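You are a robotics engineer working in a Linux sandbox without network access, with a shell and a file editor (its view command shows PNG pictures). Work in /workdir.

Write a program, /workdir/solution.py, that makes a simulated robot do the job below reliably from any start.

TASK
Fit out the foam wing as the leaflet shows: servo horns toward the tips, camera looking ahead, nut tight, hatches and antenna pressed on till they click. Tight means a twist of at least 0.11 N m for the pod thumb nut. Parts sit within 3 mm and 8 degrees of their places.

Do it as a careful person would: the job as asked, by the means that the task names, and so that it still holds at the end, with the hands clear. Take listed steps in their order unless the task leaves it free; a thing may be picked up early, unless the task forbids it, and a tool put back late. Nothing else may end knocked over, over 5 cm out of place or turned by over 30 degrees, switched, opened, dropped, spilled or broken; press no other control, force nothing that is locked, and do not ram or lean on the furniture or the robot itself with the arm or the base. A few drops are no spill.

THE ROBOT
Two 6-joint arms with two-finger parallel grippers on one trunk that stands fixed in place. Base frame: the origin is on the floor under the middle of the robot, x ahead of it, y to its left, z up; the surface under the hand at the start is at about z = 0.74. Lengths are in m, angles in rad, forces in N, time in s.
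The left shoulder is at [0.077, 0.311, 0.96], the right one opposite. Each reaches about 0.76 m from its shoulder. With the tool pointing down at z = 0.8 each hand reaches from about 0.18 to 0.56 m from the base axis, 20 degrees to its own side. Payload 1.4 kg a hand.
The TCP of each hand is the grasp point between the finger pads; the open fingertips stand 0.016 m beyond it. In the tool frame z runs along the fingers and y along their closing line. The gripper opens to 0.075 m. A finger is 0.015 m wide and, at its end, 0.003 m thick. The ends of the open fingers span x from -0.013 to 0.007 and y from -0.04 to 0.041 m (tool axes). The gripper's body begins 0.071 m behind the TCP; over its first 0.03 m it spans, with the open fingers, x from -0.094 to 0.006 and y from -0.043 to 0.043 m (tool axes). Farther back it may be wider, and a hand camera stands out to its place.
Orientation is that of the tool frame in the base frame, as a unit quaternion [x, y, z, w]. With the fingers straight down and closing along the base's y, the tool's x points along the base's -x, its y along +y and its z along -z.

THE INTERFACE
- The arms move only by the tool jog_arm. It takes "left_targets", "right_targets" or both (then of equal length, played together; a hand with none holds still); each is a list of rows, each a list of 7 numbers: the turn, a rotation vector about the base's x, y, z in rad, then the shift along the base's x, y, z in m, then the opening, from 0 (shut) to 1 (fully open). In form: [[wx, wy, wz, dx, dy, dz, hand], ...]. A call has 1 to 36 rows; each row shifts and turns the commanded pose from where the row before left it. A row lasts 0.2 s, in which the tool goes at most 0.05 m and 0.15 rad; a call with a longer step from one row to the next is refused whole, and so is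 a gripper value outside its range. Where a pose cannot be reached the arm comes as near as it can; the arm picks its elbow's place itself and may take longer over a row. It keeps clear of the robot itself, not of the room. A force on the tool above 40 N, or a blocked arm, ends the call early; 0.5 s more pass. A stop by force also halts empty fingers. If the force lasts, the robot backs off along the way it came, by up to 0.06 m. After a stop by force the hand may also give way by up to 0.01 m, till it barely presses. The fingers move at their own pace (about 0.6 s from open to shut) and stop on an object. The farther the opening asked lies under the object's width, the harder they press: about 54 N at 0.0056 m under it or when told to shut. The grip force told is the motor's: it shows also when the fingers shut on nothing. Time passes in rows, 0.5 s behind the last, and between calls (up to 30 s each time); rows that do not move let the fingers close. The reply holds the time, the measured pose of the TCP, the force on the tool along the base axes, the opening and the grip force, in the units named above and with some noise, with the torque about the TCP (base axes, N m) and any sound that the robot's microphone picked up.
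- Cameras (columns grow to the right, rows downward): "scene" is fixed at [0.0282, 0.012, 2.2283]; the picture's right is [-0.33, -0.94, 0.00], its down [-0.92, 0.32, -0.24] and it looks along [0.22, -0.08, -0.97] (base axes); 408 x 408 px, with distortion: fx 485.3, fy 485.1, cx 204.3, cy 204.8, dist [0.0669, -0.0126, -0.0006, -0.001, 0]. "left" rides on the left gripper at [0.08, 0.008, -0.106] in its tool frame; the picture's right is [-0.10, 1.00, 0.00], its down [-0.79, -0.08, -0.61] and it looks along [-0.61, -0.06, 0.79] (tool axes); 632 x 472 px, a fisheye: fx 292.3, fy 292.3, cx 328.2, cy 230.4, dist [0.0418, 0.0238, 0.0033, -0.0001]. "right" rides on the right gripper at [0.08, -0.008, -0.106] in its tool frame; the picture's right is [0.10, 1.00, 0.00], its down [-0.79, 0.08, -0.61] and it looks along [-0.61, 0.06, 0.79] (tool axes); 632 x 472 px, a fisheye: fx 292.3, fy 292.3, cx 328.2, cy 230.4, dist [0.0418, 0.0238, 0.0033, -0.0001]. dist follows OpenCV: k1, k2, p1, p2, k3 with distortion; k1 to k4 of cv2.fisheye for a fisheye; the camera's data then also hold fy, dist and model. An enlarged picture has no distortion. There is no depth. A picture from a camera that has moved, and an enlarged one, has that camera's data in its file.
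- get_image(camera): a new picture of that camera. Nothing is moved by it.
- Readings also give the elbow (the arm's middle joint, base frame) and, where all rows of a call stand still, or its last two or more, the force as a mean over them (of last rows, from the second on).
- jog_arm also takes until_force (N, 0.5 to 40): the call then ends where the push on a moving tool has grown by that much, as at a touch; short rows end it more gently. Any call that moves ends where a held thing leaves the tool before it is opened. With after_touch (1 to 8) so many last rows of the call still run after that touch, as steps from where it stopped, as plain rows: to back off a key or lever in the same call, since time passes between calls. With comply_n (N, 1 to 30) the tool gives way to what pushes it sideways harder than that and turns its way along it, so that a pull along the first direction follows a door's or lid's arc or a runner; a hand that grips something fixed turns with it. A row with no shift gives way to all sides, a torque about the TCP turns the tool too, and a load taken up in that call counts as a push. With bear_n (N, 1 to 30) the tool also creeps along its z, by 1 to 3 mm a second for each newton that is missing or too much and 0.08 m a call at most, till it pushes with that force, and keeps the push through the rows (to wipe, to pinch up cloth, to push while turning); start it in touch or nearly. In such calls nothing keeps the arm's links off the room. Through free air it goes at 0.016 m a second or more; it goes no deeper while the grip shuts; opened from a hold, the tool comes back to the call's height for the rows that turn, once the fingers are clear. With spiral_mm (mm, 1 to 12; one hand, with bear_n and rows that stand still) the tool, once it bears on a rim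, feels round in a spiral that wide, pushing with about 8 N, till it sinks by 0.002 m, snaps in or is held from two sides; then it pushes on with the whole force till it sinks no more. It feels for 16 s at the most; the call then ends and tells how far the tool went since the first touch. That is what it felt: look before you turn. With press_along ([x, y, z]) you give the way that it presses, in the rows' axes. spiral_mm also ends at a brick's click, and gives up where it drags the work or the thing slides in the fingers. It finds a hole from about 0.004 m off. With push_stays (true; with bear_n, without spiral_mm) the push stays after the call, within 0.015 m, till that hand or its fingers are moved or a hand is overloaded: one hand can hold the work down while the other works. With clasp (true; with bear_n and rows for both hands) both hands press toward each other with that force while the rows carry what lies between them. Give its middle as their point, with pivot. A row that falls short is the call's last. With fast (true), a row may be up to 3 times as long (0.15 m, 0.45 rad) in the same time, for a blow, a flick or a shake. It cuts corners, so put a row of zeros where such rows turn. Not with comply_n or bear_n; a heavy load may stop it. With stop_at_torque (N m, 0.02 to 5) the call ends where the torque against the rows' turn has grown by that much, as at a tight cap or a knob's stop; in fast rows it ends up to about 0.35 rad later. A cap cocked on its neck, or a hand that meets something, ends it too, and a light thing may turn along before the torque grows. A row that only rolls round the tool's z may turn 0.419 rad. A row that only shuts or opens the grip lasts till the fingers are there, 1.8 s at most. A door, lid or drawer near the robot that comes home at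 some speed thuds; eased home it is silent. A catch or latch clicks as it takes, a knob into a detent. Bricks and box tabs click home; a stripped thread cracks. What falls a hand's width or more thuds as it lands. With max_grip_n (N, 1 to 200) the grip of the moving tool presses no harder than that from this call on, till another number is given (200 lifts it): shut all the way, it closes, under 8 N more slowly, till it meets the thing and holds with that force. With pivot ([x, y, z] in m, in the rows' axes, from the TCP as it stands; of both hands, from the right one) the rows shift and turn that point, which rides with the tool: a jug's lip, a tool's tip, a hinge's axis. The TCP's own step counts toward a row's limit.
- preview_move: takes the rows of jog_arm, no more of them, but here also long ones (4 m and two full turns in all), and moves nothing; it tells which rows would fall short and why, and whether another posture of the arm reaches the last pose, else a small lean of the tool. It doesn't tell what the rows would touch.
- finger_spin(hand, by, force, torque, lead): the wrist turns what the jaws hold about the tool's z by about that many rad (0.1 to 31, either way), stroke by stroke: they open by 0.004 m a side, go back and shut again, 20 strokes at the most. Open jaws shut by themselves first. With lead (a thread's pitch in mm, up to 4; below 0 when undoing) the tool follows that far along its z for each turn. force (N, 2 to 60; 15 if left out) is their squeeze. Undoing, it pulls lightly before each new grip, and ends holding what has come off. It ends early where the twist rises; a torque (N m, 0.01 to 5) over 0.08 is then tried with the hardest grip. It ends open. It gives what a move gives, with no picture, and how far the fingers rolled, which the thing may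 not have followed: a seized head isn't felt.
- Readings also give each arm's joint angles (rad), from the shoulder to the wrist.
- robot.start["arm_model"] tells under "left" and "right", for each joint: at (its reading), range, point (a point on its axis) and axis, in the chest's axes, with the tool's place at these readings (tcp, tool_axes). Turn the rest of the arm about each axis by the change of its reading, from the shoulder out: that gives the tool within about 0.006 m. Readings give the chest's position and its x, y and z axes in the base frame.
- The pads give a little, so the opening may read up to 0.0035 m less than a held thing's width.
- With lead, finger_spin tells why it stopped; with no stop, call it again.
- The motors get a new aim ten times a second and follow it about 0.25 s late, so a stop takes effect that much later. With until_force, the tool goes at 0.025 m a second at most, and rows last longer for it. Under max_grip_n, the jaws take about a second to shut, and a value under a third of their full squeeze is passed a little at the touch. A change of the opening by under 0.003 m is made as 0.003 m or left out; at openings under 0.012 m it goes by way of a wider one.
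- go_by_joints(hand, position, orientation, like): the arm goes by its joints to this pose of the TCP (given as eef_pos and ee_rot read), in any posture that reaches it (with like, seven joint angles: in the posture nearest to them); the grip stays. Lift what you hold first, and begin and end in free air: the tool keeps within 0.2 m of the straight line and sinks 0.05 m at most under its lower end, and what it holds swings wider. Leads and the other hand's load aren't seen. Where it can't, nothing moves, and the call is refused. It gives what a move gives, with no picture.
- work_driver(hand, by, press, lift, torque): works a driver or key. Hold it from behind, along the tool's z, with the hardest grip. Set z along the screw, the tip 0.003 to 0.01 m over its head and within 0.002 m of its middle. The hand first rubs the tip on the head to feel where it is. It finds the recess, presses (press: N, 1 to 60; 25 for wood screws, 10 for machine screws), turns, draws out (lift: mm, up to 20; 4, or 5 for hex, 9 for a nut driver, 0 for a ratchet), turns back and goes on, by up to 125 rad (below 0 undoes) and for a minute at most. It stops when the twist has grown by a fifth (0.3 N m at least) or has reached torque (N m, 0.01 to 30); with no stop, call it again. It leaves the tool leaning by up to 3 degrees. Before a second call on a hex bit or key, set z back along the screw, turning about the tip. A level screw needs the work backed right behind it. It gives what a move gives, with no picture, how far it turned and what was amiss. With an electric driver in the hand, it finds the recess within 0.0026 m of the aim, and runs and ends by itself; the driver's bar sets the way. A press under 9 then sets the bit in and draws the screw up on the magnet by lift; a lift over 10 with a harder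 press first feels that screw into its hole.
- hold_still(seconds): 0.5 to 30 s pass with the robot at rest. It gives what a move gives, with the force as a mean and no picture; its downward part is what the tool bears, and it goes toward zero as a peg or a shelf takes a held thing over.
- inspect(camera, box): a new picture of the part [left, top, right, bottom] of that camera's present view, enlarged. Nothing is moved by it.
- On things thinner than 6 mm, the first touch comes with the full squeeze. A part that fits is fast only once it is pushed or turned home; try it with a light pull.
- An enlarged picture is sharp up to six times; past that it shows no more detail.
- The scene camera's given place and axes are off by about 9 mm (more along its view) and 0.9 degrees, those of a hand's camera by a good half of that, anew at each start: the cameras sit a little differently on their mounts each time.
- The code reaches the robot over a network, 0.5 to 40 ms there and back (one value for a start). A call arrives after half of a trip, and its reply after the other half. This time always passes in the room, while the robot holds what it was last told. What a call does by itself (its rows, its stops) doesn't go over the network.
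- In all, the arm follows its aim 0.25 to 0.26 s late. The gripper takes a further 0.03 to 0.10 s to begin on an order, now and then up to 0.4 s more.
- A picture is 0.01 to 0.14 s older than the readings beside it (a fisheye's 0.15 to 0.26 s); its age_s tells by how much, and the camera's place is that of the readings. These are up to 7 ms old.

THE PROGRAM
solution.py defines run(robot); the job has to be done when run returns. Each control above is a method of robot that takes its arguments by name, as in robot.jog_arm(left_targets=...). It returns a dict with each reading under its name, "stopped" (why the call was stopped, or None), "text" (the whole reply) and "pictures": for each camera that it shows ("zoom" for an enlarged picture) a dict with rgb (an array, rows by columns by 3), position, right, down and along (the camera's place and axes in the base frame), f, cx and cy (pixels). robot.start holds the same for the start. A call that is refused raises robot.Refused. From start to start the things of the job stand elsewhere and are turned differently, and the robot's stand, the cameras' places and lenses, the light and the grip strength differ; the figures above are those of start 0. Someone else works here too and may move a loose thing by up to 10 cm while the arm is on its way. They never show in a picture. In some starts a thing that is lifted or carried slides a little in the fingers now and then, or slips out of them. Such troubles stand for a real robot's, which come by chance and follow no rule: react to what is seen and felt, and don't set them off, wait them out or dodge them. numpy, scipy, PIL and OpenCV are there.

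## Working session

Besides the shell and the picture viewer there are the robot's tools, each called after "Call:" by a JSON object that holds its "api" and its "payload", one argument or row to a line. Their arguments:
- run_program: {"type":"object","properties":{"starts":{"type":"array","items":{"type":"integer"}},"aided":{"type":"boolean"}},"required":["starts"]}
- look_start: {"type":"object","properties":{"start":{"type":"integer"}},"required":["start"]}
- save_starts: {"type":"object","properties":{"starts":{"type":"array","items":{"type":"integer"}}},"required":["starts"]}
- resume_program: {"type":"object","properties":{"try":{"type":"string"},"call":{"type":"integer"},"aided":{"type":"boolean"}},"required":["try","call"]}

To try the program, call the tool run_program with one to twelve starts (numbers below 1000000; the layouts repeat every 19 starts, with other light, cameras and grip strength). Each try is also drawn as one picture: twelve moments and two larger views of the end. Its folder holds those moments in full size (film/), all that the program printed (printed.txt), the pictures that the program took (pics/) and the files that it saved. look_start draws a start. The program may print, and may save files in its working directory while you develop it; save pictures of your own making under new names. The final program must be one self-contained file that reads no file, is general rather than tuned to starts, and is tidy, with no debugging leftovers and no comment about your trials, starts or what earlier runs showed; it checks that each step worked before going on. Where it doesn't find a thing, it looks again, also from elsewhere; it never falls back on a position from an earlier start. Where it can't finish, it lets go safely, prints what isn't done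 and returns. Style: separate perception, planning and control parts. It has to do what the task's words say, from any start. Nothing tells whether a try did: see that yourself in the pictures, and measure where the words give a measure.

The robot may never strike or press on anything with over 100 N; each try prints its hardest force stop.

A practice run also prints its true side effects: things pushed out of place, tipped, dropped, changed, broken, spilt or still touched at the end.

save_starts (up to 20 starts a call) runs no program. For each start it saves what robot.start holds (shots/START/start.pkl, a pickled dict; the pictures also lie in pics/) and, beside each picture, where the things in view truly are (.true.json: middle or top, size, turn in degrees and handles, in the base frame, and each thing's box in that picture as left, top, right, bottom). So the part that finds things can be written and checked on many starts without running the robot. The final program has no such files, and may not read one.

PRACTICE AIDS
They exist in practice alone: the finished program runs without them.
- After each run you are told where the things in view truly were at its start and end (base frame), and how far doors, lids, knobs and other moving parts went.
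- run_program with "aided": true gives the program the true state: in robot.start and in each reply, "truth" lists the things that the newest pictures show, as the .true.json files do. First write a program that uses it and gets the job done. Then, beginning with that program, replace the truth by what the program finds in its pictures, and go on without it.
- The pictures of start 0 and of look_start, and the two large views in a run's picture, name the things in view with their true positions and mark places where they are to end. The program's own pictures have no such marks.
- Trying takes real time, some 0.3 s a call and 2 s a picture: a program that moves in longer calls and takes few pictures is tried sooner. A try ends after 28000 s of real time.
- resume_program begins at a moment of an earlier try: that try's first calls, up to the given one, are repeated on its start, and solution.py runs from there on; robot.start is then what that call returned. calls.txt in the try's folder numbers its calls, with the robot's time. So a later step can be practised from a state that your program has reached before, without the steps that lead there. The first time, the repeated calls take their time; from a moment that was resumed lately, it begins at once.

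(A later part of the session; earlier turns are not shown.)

View /workdir/runs/033_start106/film.png

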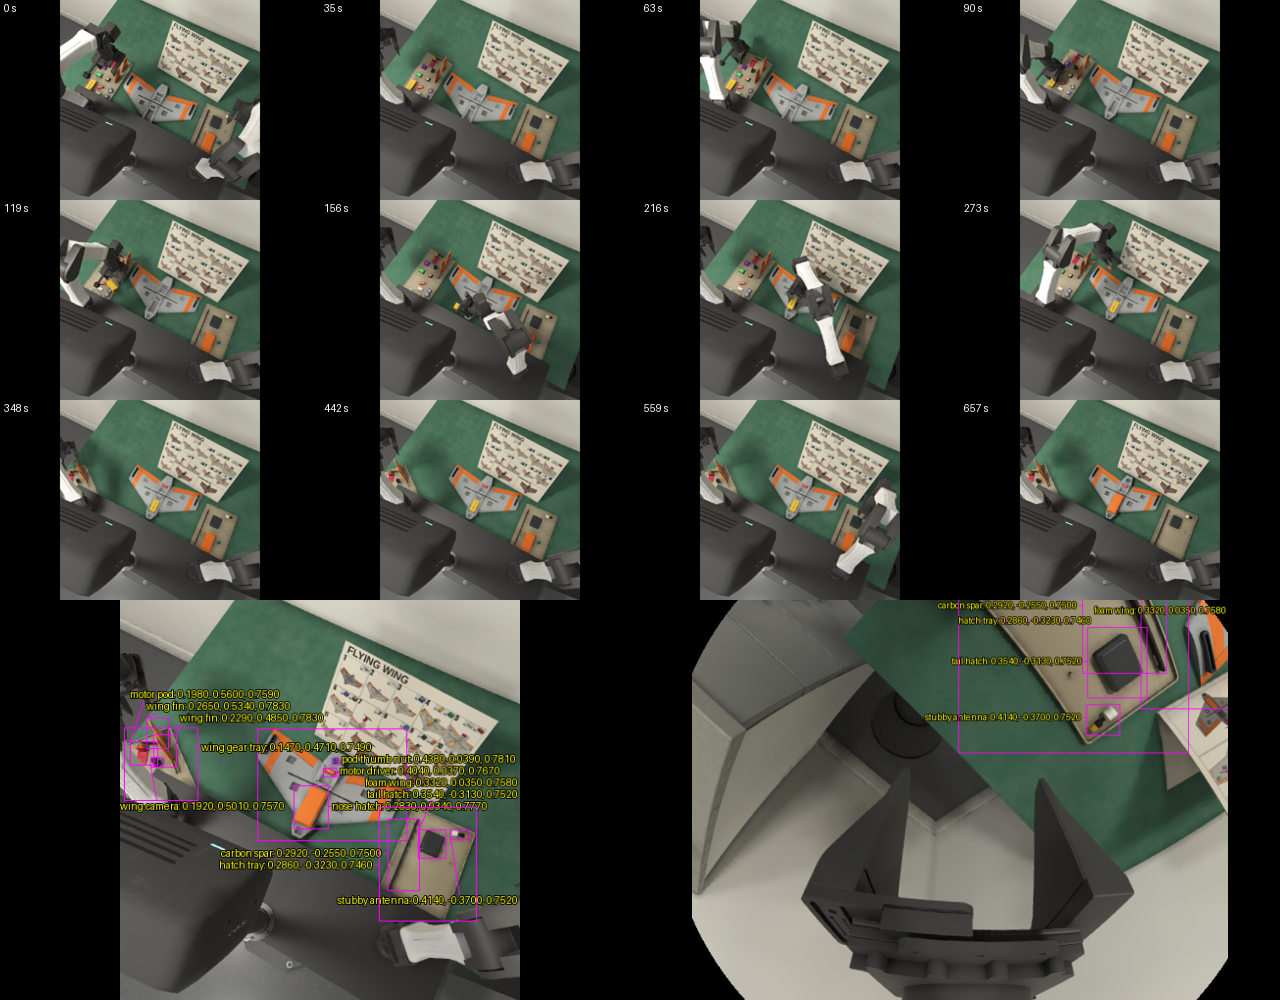

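```bash
cd /workdir; wc src/*.py
```

```text
   102    315   2634 src/a_base.py
   160   1008   8592 src/b_shapes.py
   369   2737  19996 src/c_catalogue.py
   204   1378  11096 src/d_fit.py
   284   1942  15404 src/e_search.py
   141    862   7254 src/f_calibration.py
   411   2972  23555 src/g_scene.py
   172   1192   9309 src/h_arm.py
   560   4217  34092 src/i_plan.py
   183    847   8585 src/j_arm.py
   685   3746  33999 src/k_job.py
  3271  21216 174516 total
```

```bash
cd /workdir; cat src/k_job.py
```

```text
# ======================================================================================
# Control: the job
# ======================================================================================


SNAP_FORCES = (27, 31, 34)      # N
TIGHT = 0.15                    # N m
PITCH = 0.7                     # of the nut's thread
NEARLY_DOWN, SEATED = 1.0, 2.2  # the nut's height under which it is turned slowly, and under which a stop is its seat
UPRIGHT = 10 * DEG
LIGHT_TOUCH = 2.5               # N


def focus_on(kind, frame, border=12):
    return apply(frame, kind.shape.middle), kind.shape.extent + border


class Job:
    def __init__(self, rig):
        self.rig, self.arms, self.scene, self.planner = rig, rig.arms, rig.scene, rig.planner
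        self.done = []      # the seats on which the work is over

    # ---- finding things

    def survey(self):
        """Calibrates both hands and finds the wing, the leaflet, the trays and the parts."""
        self.arms["right"].park()
        for arm in self.arms.values():
            arm.other.park()
            self.calibrate(arm)
            self.survey_tray(arm)

    def calibrate(self, arm):
        scene, calibration, hand = self.scene, self.rig.calibration, arm.hand
        for y, swing in ((60, 10), (20, 10), (160, -10), (160, 35)):
            arm.travel(shift(290, SIDE[hand] * y, 960) @ turn(Z, -SIDE[hand] * swing * DEG) @ DOWNWARD)
            shots = arm.shoot((apply(arm.tool, (-10, 0, 0)), 55))
            calibration.mounts[hand], support = fit_mount([Picture(shot) for shot in shots], scene.nominal_mounts[hand], round(arm.width))
            view = scene.observe(hand, shots, arm.width, [])
            if support > 0.5 and (scene.wing_seen or scene.find_anew(view, "wing")):
                scene.balance[hand] = foam_balance(view, scene.wing)
                if scene.leaflet is None:
                    scene.leaflet, _ = search_leaflet(view, scene.wing)
                return
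        raise Trouble(f"the {hand} camera does not find the wing")

    def survey_tray(self, arm):
        scene, name, used = self.scene, TRAYS[arm.hand].name, []
        centre = apply(scene.wing, (0, SIDE[arm.hand] * 340, 0))
        for _ in range(3):
            view = arm.look_at(centre, 310, [(centre + 75 * way * X, 110) for way in (-1, 1)], used)
            if view is None:
                raise Trouble(f"there is no place to look at the {name} from")
            used.append(unit(centre - view.camera[:3, 3]))
            if name in self.rig.calibration.known or scene.find_anew(view, name, SIDE[arm.hand]):
                centre = self.rig.calibration.place(name)[:3, 3]
                parts = [part for part in scene.parts if part.kind.tray == arm.hand]
                scene.search(view, parts, centre)
                if all(part.score > LIKELY for part in parts):
                    return
        if name not in self.rig.calibration.known:
            raise Trouble(f"the {name} is not to be found")

    def look_around(self, point, distance, radius, used, ways=DOWN):
        """A new view of a point, by the hand that has it best in reach."""
        arm = min(self.arms.values(), key=lambda arm: np.linalg.norm(point - self.rig.calibration.kinematics[arm.hand].base))
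        arm.other.park()
        view = arm.look_at(point, distance, [(point, radius)], used, ways)
        if view is None:
            raise Trouble("there is no place to look from")
        used.append(unit(point - view.camera[:3, 3]))
        return view

    def find(self, part, seat):
        """Looks for the part for a seat: near where it was last, then over its tray, then over the whole table."""
        if part.missed > 1:
            raise Trouble(f"the {part.name} is gone")
        scene, tray = self.scene, self.rig.calibration.place(TRAYS[part.kind.tray].name)[:3, 3]
        places = [(np.r_[part.lost_at[:2], TABLE], 230)] * 2 if part.lost_at is not None else []
        places += [(tray, 290)] * 2 + [(apply(scene.wing, (x, y, 0)), 300) for x in (-40, 130) for y in (130, -130, 380, -380)]
        used = []
        for number, (point, distance) in enumerate(places):
            used = used if number and np.allclose(point, places[number - 1][0]) else []
            view = self.look_around(point, distance, 0.45 * distance, used)
            scene.search(view, [part], point)
            if part.lost_at is not None and scene.fell_into(view, part, seat) or part.lies and self.confirm(part, used):
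                return
        part.missed += 1
        raise Trouble(f"the {part.name} is not to be found")

    def confirm(self, part, used):
        """Tells whether a part that has been spotted is really there, if need be by a closer look."""
        point, radius = focus_on(part.kind, self.scene.where(part))
        if part.score < SURE and not self.scene.locate(self.look_around(point, 180, radius, list(used)), part):
            self.scene.lose(part, part.lost_at)
        return part.lies

    def find_lettering(self, part):
        """Looks at a part from other sides until it is known which way up it lies."""
        used = [-Z]
        for _ in range(4):
            if not part.oriented:
                point, radius = focus_on(part.kind, self.scene.where(part))
                self.scene.locate(self.look_around(point, 170, radius, used), part)
        part.oriented = True

    def find_wing(self):
        used = []
        for _ in range(3):
            view = self.look_around(self.scene.wing[:3, 3], 340, 150, used)
            if self.scene.wing_seen or self.scene.find_anew(view, "wing"):
                return
        raise Trouble("the wing is not to be found")

    # ---- taking a part

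    def candidates(self, seat):
        return [part for part in self.scene.parts if part.name == seat.kind and part.seat not in self.done]

    def choose(self, seat):
        """The part for a seat and its next carry."""
        parts = self.candidates(seat)
        plans = []
        for part in sorted((part for part in parts if part.lies), key=lambda part: part.seat is None):
            if all(carry.cost > 2 for carry, _ in plans):
                plans.append((self.planner.plan(part, seat), part))
        carry, part = min(plans, key=lambda pair: pair[0].cost)
        return part, carry

    def nudge(self, part):
        """Draws a part that cannot be taken where it lies to a better place, under the shut fingertips."""
        scene, before = self.scene, self.scene.where(part)
        plan = None if part.seat else self.planner.nudge(part)
        if plan is None:
            scene.lose(part, before[:3, 3])
            raise Trouble(f"there is no way to take the {part.name}")
        arm, (tool, way) = self.arms[plan[0]], plan[1:]
        arm.other.park()
        arm.opening = 0
        arm.travel(shift(0, 0, 35) @ tool)
        if scene.locate(arm.look(focus_on(part.kind, before, 20)), part) and gap(scene.where(part), before)[0] < 12:
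            self.touch_down(arm, scene.where(part) @ inv(before) @ tool)
            arm.move(shift(0, 0, -9) @ arm.tool, stride=5)
            arm.move(shift(*way - 8 * Z) @ arm.tool, stride=8)
            arm.rise(50)
        arm.set_opening(FULL_OPENING)
        scene.lose(part, before[:3, 3] + way)

    def approach(self, part, hold):
        """Looks at a part from close by.  Gives the hold as it is to be, or None if it needs a new plan."""
        arm, scene = self.arms[hold.hand], self.scene
        arm.other.park()
        arm.opening = hold.opening + 8 * (part.name == "fin" and hold.frame[2, 2] > 0.9)
        arm.travel(shift(*35 * way_out(hold.tool)) @ hold.tool @ shift(0, 0, -20))
        view = arm.look(focus_on(part.kind, hold.frame, 20))
        if not (scene.check_seat(view, part) if part.seat else scene.locate(view, part)):
            scene.lose(part, hold.frame[:3, 3])
            scene.search(view, [part], part.lost_at)
            if not part.lies:
                return None
            scene.read_lettering(view, part)
        if part.name == "fin":
            scene.right(part)
        scene.review(view, part)
        if not part.oriented:
            self.find_lettering(part)
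            return None
        return self.planner.still_fits(part, hold)

    def reach_around(self, arm, tool, name):
        """Lowers the open fingers around a thing."""
        for height, stride in ((16, 20), (6, 6), (0, 4)):
            arm.move(shift(*height * way_out(tool)) @ tool, stride=stride)
        arm.settle(tool, 1.2, 3)
        if gap(arm.tool, tool)[0] > (4 if arm.force[2] > LIGHT_TOUCH else 6):
            raise Trouble(f"the fingers did not get around the {name}")

    def take(self, part, hold):
        arm = self.arms[hold.hand]
        self.reach_around(arm, hold.tool, part.name)
        arm.set_opening(0)
        if not -4 < arm.width - hold.width < 2:
            part.score = 0.0
            raise Trouble(f"the fingers did not close on the {part.name}")
        planned = inv(hold.symmetry @ hold.grasp)
        part.taken_from = None if part.seat or part.name == "fin" else hold.frame
        part.bearer = hold.hand
        part.frame = part.gripped = slipped(planned, slip_between(planned, inv(arm.tool) @ hold.frame))
        seat, part.seat, part.score, arm.grip_width = part.seat, None, 0.75, hold.width
        part.clicked, part.in_doubt, part.blank = False, False, []
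        if seat:
            self.draw_out(arm, part, seat, hold)
        arm.rise(45)

    def draw_out(self, arm, part, seat, hold):
        """Lifts a part out of its seat, or leaves it there if the wing comes along."""
        tool, calibration = arm.tool, self.rig.calibration
        before, height = (calibration.state.copy(), calibration.covariance.copy()), (inv(self.scene.wing) @ tool)[2, 3]
        arm.rise(seat.rim + 14)
        self.look_at_load(arm, part)
        if not self.scene.wing_seen or (inv(self.scene.wing) @ arm.tool)[2, 3] - height < 0.4 * (arm.tool - tool)[2, 3]:
            calibration.state, calibration.covariance = before
            calibration.loosen("wing", 6, 3)
            arm.move(shift(0, 0, 2) @ tool, stride=5)
            self.let_go(arm, part, hold)
            part.bearer, part.frame, part.seat = "wing", seat.frame @ nearest_symmetry(part.kind, seat.frame, part.frame), seat
            raise Trouble(f"the {part.name} sticks in the wing")

    # ---- leaving a part

    def look_at_load(self, arm, part):
        return arm.look(focus_on(part.kind, arm.tool @ part.frame))

    def let_go(self, arm, part, hold):
        self.scene.lay(part, hold.frame @ hold.symmetry)
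        arm.set_opening(self.planner.widest(part, hold))
        if arm.width > arm.opening + 1.5:       # the fingertips have caught on something wider
            arm.set_opening(arm.width + 6)
        arm.rise(45, way_out(arm.tool))

    def set_down(self, part, frame=None):
        """Sets a held part down on the table, in the given pose if it can be."""
        arm = self.arms[part.bearer]
        arm.other.park()
        hold = None if frame is None else self.planner.leaving(part, arm.grip_width, frame, self.planner.obstacles())[1]
        for _ in range(3):
            hold = hold or self.planner.put_aside(part, arm.grip_width)
            if hold is None:
                raise Trouble(f"there is no way to set the {part.name} down")
            arm.travel(shift(0, 0, 30) @ hold.tool)
            self.look_at_load(arm, part)
            if part.in_doubt:
                self.watch_from_side(arm, part)
            if hold := self.planner.leaving(part, arm.grip_width, hold.frame, self.planner.obstacles())[1]:
                arm.move(shift(0, 0, 10) @ hold.tool, stride=10)
                arm.move(shift(0, 0, 2) @ hold.tool, stride=4)
                arm.move(shift(0, 0, max(-1.5, (arm.tool - hold.tool)[2, 3] - 4.5)) @ hold.tool, stride=2)
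                self.let_go(arm, part, hold)
                return
        raise Trouble(f"the {part.name} keeps slipping")

    def hold_for(self, part, seat):
        arm = self.arms[part.bearer]
        _, hold = self.planner.leaving(part, arm.grip_width, self.scene.wing @ seat.frame, self.planner.obstacles(), seat)
        if hold is None:
            raise Trouble(f"the {part.name} cannot be put in as it is held")
        return hold

    def misfit(self, arm, part, seat):
        return misfit(part.kind, seat, inv(self.scene.wing) @ arm.tool @ part.frame)

    def steer(self, arm, part, seat, aim, lean=(0, 0, 0), rows=2):
        """Moves a held part toward a point (x, y, z) off its seat, leaning by a rotation vector."""
        at = self.misfit(arm, part, seat)
        righting = (lean - at[3:]) * (np.abs(lean - at[3:]) * part.kind.shape.extent > 0.25) * (1, 1, part.kind.turns < 8)
        foot = apply(self.scene.wing @ shift(*at[:3]) @ seat.frame, (0, 0, 0))
        goal = leaned(foot, self.scene.wing, np.r_[aim - at[:3], righting]) @ arm.tool
        arm.move(goal, stride=max(gap(goal, arm.tool)[0] / (rows - 0.1), 0.1))
        return self.misfit(arm, part, seat)

    def sink(self, arm, part, seat, aim, lean=(0, 0, 0), stride=4):
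        """Lowers a held part in short steps, until it is at a point or rests lightly on something."""
        at, lag, free = self.misfit(arm, part, seat), 0, min(arm.force[2], 1)
        while at[2] > aim[2] + 0.5 and lag < 7 and arm.force[2] - free < LIGHT_TOUCH:
            height = max(aim[2] - 1, at[2] - stride)
            at = self.steer(arm, part, seat, np.r_[aim[:2], height], lean)
            lag += at[2] - height
        return at

    def line_up(self, arm, part, seat, aims, lean):
        """Brings a held part to the mouth of its seat."""
        for number, aim in enumerate(aims):
            self.steer(arm, part, seat, aim, lean, 3 if number else 4)
            if number == 0 or number == 1 and seat.fit not in ("pocket", "slot"):
                self.look_at_load(arm, part)

    def feel_for(self, arm, part, seat, aim, lean, across):
        """Lowers a held part to a point in its seat.  Where it lands on the rim, it is drawn to and
        fro there; tells whether it has sunk in."""
        at = self.sink(arm, part, seat, aim, lean, 3)
        side = -1 if at[:2] @ across > 0 else 1
        for offset in side * np.array([2, 3, 0, -2.5, -4, 0, 4]):
            if at[2] < aim[2] + 2.2:
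                break
            bearing = np.clip(1.5 - arm.force[2], -1, 1.5)
            at = self.steer(arm, part, seat, np.r_[aim[:2] + offset * across, at[2] - bearing], lean, 4)
        return at[2] < aim[2] + 2.2

    def push_to_walls(self, arm, part, seat, way, height, lean):
        """Pushes a part that has dipped into its seat against the walls that the signs in `way` name."""
        at = self.misfit(arm, part, seat)
        for _ in range(3):
            aside = np.where(way, way * np.maximum(at[:2] * way, 2), at[:2])
            at = self.steer(arm, part, seat, np.r_[aside, height], lean, 4)
            if np.all(at[:2] * way >= 0.6 * np.abs(way)):
< truncated lines 296-363 >
...os(2)
        return self.lower_in(arm, part, seat, aside, hold.short)

    def insert(self, part, seat):
        """Brings a held part into its seat until it is caught there, and lets it go."""
        arm = self.arms[part.bearer]
        for attempt, corner in enumerate(np.array([(1, 1), (-1, -1), (1, 1), (1, -1), (-1, 1)])):
            seen = self.hover(arm, part, seat)
            if not seen:
                self.find_wing()
                self.hover(arm, part, seat)
            if not seen or part.in_doubt or part.kind.slender or attempt == 2:
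                self.watch_from_side(arm, part)
            hold = self.hold_for(part, seat)
            caught = self.enter(arm, part, seat, hold, self.planner.corner_for(hold, seat, corner), attempt > 1)
            self.rig.calibration.loosen("wing", 1.8, 0.5)
            if caught:
                self.let_go(arm, part, hold)
                part.bearer, part.frame, part.seat, part.askew = "wing", seat.frame @ hold.symmetry, seat, False
                return
            self.draw_out(arm, part, seat, hold)
        raise Trouble(f"the {part.name} does not go in")

    def watch_from_side(self, arm, part):
        """Has the other hand's camera measure how a part is held."""
        tool, used = arm.tool, []
        point, radius = focus_on(part.kind, tool @ part.frame)
        across = tool[:3, 1] * np.sign(tool[:3, 1] @ (point - self.rig.calibration.kinematics[arm.other.hand].base))
        for _ in range(2):
            view = arm.other.look_at(point, 280, [(point, radius)], used, [unit(across - 0.6 * Z)])
            if view is None or self.scene.wing_seen and self.scene.watch_load(view, part, arm.tool):
                break
            used.append(unit(point - view.camera[:3, 3]))
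        arm.other.park()

    # ---- making sure of a part in its seat

    def examine(self, part, aslant=False):
        """Measures how a part lies in its seat: from where a hand is, or else aslant, which tells heights better."""
        scene, used = self.scene, []
        point, radius = focus_on(part.kind, scene.where(part))
        arm = min(self.arms.values(), key=lambda arm: np.linalg.norm(arm.tool[:3, 3] - point))
        if np.linalg.norm(arm.tool[:3, 3] - point) < 130 and not aslant and not part.kind.thin:
            view = arm.look((point, radius))
            if scene.wing_seen and scene.check_seat(view, part):
                return
        if not any(scene.check_seat(view, part) for view in self.views_aslant(part)):
            scene.lose(part, point)
            raise Trouble(f"the {part.name} is not in its place")

    def views_aslant(self, part):
        """Slanting views, one after another, of a part in its seat; of a thin part, views across it."""
        scene, used = self.scene, []
        point, radius = focus_on(part.kind, scene.where(part))
        sides = slot_axes(part.seat)[1:] if part.kind.thin else np.eye(2)
        ways = [unit(scene.wing[:3, :2] @ side - 1.1 * Z) for side in np.vstack([sides, -sides])]
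        for _ in range(3):
            view = self.look_around(point, 200, radius, used, ways)
            if scene.wing_seen or scene.find_anew(view, "wing"):
                yield view

    def reach_for(self, part, point):
        """Brings the shut fingertips of a hand to a point on or beside a part in its seat; gives that arm."""
        hand, tool = self.planner.touch(apply(self.scene.where(part), point))
        if hand is None:
            raise Trouble(f"there is no way to touch the {part.name}")
        arm = self.arms[hand]
        arm.other.park()
        arm.opening = 0
        arm.travel(shift(0, 0, 25) @ tool)
        before = self.scene.wing
        arm.look(focus_on(part.kind, self.scene.where(part)))
        self.touch_down(arm, self.scene.wing @ inv(before) @ tool)
        return arm

    def press(self, part, force):
        """Presses on a part in its seat, where it stands out the most."""
        arm = self.reach_for(part, part.kind.knobs[standing_out(part, part.kind.knobs).argmax()])
        part.clicked |= arm.press_down(force)
        self.rig.calibration.loosen("wing", 1.5, 0.4)
        arm.rise(45)
        arm.set_opening(45)

    def touch_down(self, arm, tool):
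        for height in (8, 3, -1):
            arm.move(shift(0, 0, height) @ tool, stride=5)

    def sink_spar(self, part, seat):
        """Checks the spar, and pushes an end that rests on the foam along until it drops; tells whether it is home."""
        for _ in range(3):
            part.frame = seat.frame
            ends = next((ends for view in self.views_aslant(part) if (ends := self.scene.raised_ends(view, seat)) is not None), None)
            if ends == []:
                return True
            if ends is None or len(ends) == 2:
                break
            arm = self.reach_for(part, (0, ends[0] * (part.kind.shape.high[1] + 18), 16))
            arm.move(shift(*-18 * ends[0] * self.scene.wing[:3, 1]) @ arm.tool, stride=3)
            self.rig.calibration.loosen("wing", 3, 1)
            arm.rise(45)
        self.examine(part)
        part.askew = bool(ends) or not sits_well(part)
        return not part.askew

    def secure(self, part, seat):
        """Checks a part that has been let go, and presses it if need be; tells whether it is home."""
        for attempt in range(3):
            self.examine(part)
            if not (sits_well(part) or part.clicked or part.kind.thin):
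                self.examine(part, aslant=True)
            if part.clicked or sits_well(part) and not seat.clicks:
                return True
            if attempt == 2 or np.linalg.norm(misfit(part.kind, seat, part.frame)[:2]) > 2.5:
                break
            self.press(part, SNAP_FORCES[attempt + 1] if seat.clicks else 5)
        part.askew = not sits_well(part)
        return not part.askew

    # ---- the nut

    def steady_wing(self, arm, stroke):
        """Brings a hand's fingers around a fin's socket, clear of the other hand's stroke."""
        kinematics = self.rig.calibration.kinematics[arm.other.hand]
        middle = stroke[len(stroke) // 4:len(stroke) - len(stroke) // 4:4]
        tool = self.planner.steadying(arm.hand, sum((arm_obstacles(kinematics, other, NUT_OPENING) for other in middle), []))
        if tool is None:
            raise Trouble("there is no way to hold the wing")
        arm.opening, before = SOCKET_OPENING, self.scene.wing
        arm.travel(shift(0, 0, 35) @ tool)
        arm.look()
        self.reach_around(arm, self.scene.wing @ inv(before) @ tool, "wing")

    def nut_height(self, arm, part):
        self.rig.calibration.loosen("wing", 2, 1)
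        view = arm.look(focus_on(part.kind, self.scene.where(part), 16))
        if not (self.scene.wing_seen and self.scene.check_seat(view, part)):
            raise Trouble("the nut does not show on the stud")
        return misfit(part.kind, part.seat, part.frame)[2]

    def tighten(self, part, seat):
        """Runs the nut down the stud until it is tight, while the other hand holds the wing.  The nut's
        height is measured between bouts of strokes, with the foam let go."""
        self.examine(part)
        height = misfit(part.kind, seat, part.frame)[2]
        hand = max(HANDS, key=lambda hand: min(len(self.planner.stroke(hand, height)), 32) - (hand == "left"))
        arm = self.arms[hand]
        arm.other.park()
        arm.opening = NUT_OPENING
        stroke = self.planner.stroke(hand, height)
        arm.travel(shift(0, 0, 20) @ stroke[len(stroke) // 2])
        self.steady_wing(arm.other, stroke)
        arm.move(*shift(0, 0, 10) @ self.planner.stroke(hand, height, arm.other.as_obstacles())[:len(stroke) // 2][::-1])
        heights, stops = [self.nut_height(arm, part)], 0
        while len(heights) < 10 and not (stops == 2 and heights[-1] < SEATED):
            arm.other.set_opening(0)
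            if arm.other.width < 6:
                raise Trouble("the fingers did not close on the wing")
            stalled = len(heights) > 1 and heights[-2] - heights[-1] < 0.2 and heights[-1] > SEATED
            near = heights[-1] < NEARLY_DOWN or stops and heights[-1] < SEATED
            stops = self.run_down(arm, part, heights[-1], near, stalled)
            arm.other.set_opening(SOCKET_OPENING)
            heights.append(self.nut_height(arm, part))
        arm.rise(45)
        arm.other.rise(45)
        return stops == 2 and heights[-1] < SEATED

    def run_down(self, arm, part, height, near, stalled):
        """A bout of strokes on the nut, slow ones if it is nearly down; tells how many in a row were
        stopped by its twist."""
        stops = 0
        for number in range(7):
            stroke = self.planner.stroke(arm.hand, height, arm.other.as_obstacles())
            arm.move(stroke[0], stride=4)
            arm.set_opening(0)
            if abs(arm.width - part.kind.shape.high[0] * 2) > 3.5:
                raise Trouble("the fingers did not close on the nut")
            stroke = arm.rolls(1)[:8 if stops else len(stroke)]
            if near:
                stopped = arm.move(*stroke, swing=0.05, stop_at_torque=TIGHT)
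            else:
                stopped = arm.move(*stroke, stop_at_torque=2 * TIGHT, **{"bear_n": 3} if stalled else {"swing": 0.25, "fast": True})
            stops = stops + 1 if "torque" in (stopped or "") else 0
            height -= PITCH * len(stroke) * ROLL_STEP / (2 * np.pi)
            arm.set_opening(NUT_OPENING)
            arm.move(*shift(0, 0, 8) @ arm.rolls(-1), swing=0.35, stride=8, fast=True)
            if stops == 2 or stalled and number or not near and (stops or height < NEARLY_DOWN):
                break
        return stops

    # ---- bringing things within reach

    def slide(self, name, goal):
        """Slides the wing or a tray to a pose, if a hand can."""
        if goal is None or not (hold := self.planner.sliding(name, goal)):
            return
        arm, calibration = self.arms[hold.hand], self.rig.calibration
        arm.other.park()
        arm.opening = FULL_OPENING if name == "wing" else hold.opening + 4
        arm.travel(shift(0, 0, 45) @ hold.tool)
        self.look_over(arm, name)
        self.reach_around(arm, calibration.place(name) @ hold.grasp, name)
        opening = arm.opening
        arm.set_opening(0)
        held = inv(arm.tool) @ calibration.place(name)
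        arm.move(goal @ inv(held), stride=10, swing=0.04)
        calibration.put(name, arm.tool @ held)
        arm.set_opening(opening)
        arm.rise(45)
        self.look_over(arm, name)

    def look_over(self, arm, name):
        view = arm.look()
        if name == "wing" and not (self.scene.wing_seen or self.scene.find_anew(view, "wing")):
            self.find_wing()
            raise Trouble("the wing is not where it was thought to be")

    def arrange(self):
        for tray in TRAYS.values():
            self.slide(tray.name, self.planner.tray_goal(tray.name))

    # ---- the order of work

    @contextlib.contextmanager
    def trying(self, hold):
        """Has the planner shun a hold if it leads to trouble."""
        try:
            yield
        except Slip:
            raise
        except Trouble:
            self.planner.shunned.append(hold)
            raise

    def carry(self, seat):
        """Takes the part for a seat one carry further."""
        part, carry = self.choose(seat)
        if not carry.take:
            return self.nudge(part)
        with self.trying(carry.take):
            if not (hold := self.approach(part, carry.take)):
                return None
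            self.take(part, hold)
        with self.trying(carry.leave):
            return self.insert(part, carry.seat) if carry.seat else self.set_down(part, carry.leave.frame)

    def advance(self, seat):
        """Takes the work on a seat one step further; tells whether the seat is finished."""
        for part in self.candidates(seat):
            if not part.lies and not (part.missed and any(other.lies for other in self.candidates(seat))):
                self.find(part, seat)
        part = self.scene.occupant(seat)
        if part is None or part.askew:
            self.slide("wing", self.planner.wing_goal())
            self.carry(seat)
            part = self.scene.occupant(seat)
        if part is None or part.askew:
            return False
        return bool({"nut": self.tighten, "spar": self.sink_spar}.get(part.name, self.secure)(part, seat))

    def recover(self):
        """Frees both hands and lifts them clear."""
        for arm in self.arms.values():
            if not self.scene.load(arm.hand) and arm.opening < arm.width - 1.5:
                arm.set_opening(arm.width + 8)
        for arm in self.arms.values():
            if self.planner.hemmed_in(arm.hand, arm.tool, arm.width):
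                arm.rise(50)
        for hand in HANDS:
            if (part := self.scene.load(hand)) and (socket := self.planner.socket_for(part, self.arms[hand].grip_width)):
                with self.trying(self.hold_for(part, socket)):
                    self.insert(part, socket)
            elif part:
                self.set_down(part)

    def abandon_loads(self):
        """Lowers whatever is still held until it touches, and lets it go."""
        for arm in self.arms.values():
            if part := self.scene.load(arm.hand):
                self.scene.lose(part, arm.tool[:3, 3])
                arm.move(shift(0, 0, TABLE - arm.tool[2, 3]) @ arm.tool, stride=8, until_force=6)
                arm.set_opening(arm.width + 10)
                arm.rise(60)

    def withdraw(self):
        for arm in self.arms.values():
            arm.park()

    def persist(self, step, tries):
        """Takes a step again and again until it is through; it gives False while there is more to do."""
        for _ in range(tries):
            try:
                self.recover()
                if step() is not False:
                    return True
            except (Trouble, ArithmeticError, ValueError, LookupError, TypeError) as trouble:
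                self.note(trouble)
        return False

    def fit(self, seat):
        """Works on a seat; tells whether it is finished."""
        finished = self.persist(lambda: self.advance(seat), 10)
        self.done.append(seat)
        self.planner.shunned.clear()
        return finished

    def note(self, text):
        print(text)


def run(robot):
    job, undone = Job(Rig(robot)), list(SEATS)
    if job.persist(job.survey, 3):
        job.persist(job.arrange, 1)
        for seat in SEATS:
            if job.fit(seat):
                undone.remove(seat)
            elif job.scene.occupant(seat) is None:
                break
    if not job.persist(job.withdraw, 3):
        with contextlib.suppress(Trouble):
            job.abandon_loads()
            job.withdraw()
    print("Not done: " + ", ".join(seat.name for seat in undone) if undone else "The wing is fitted out.")
```

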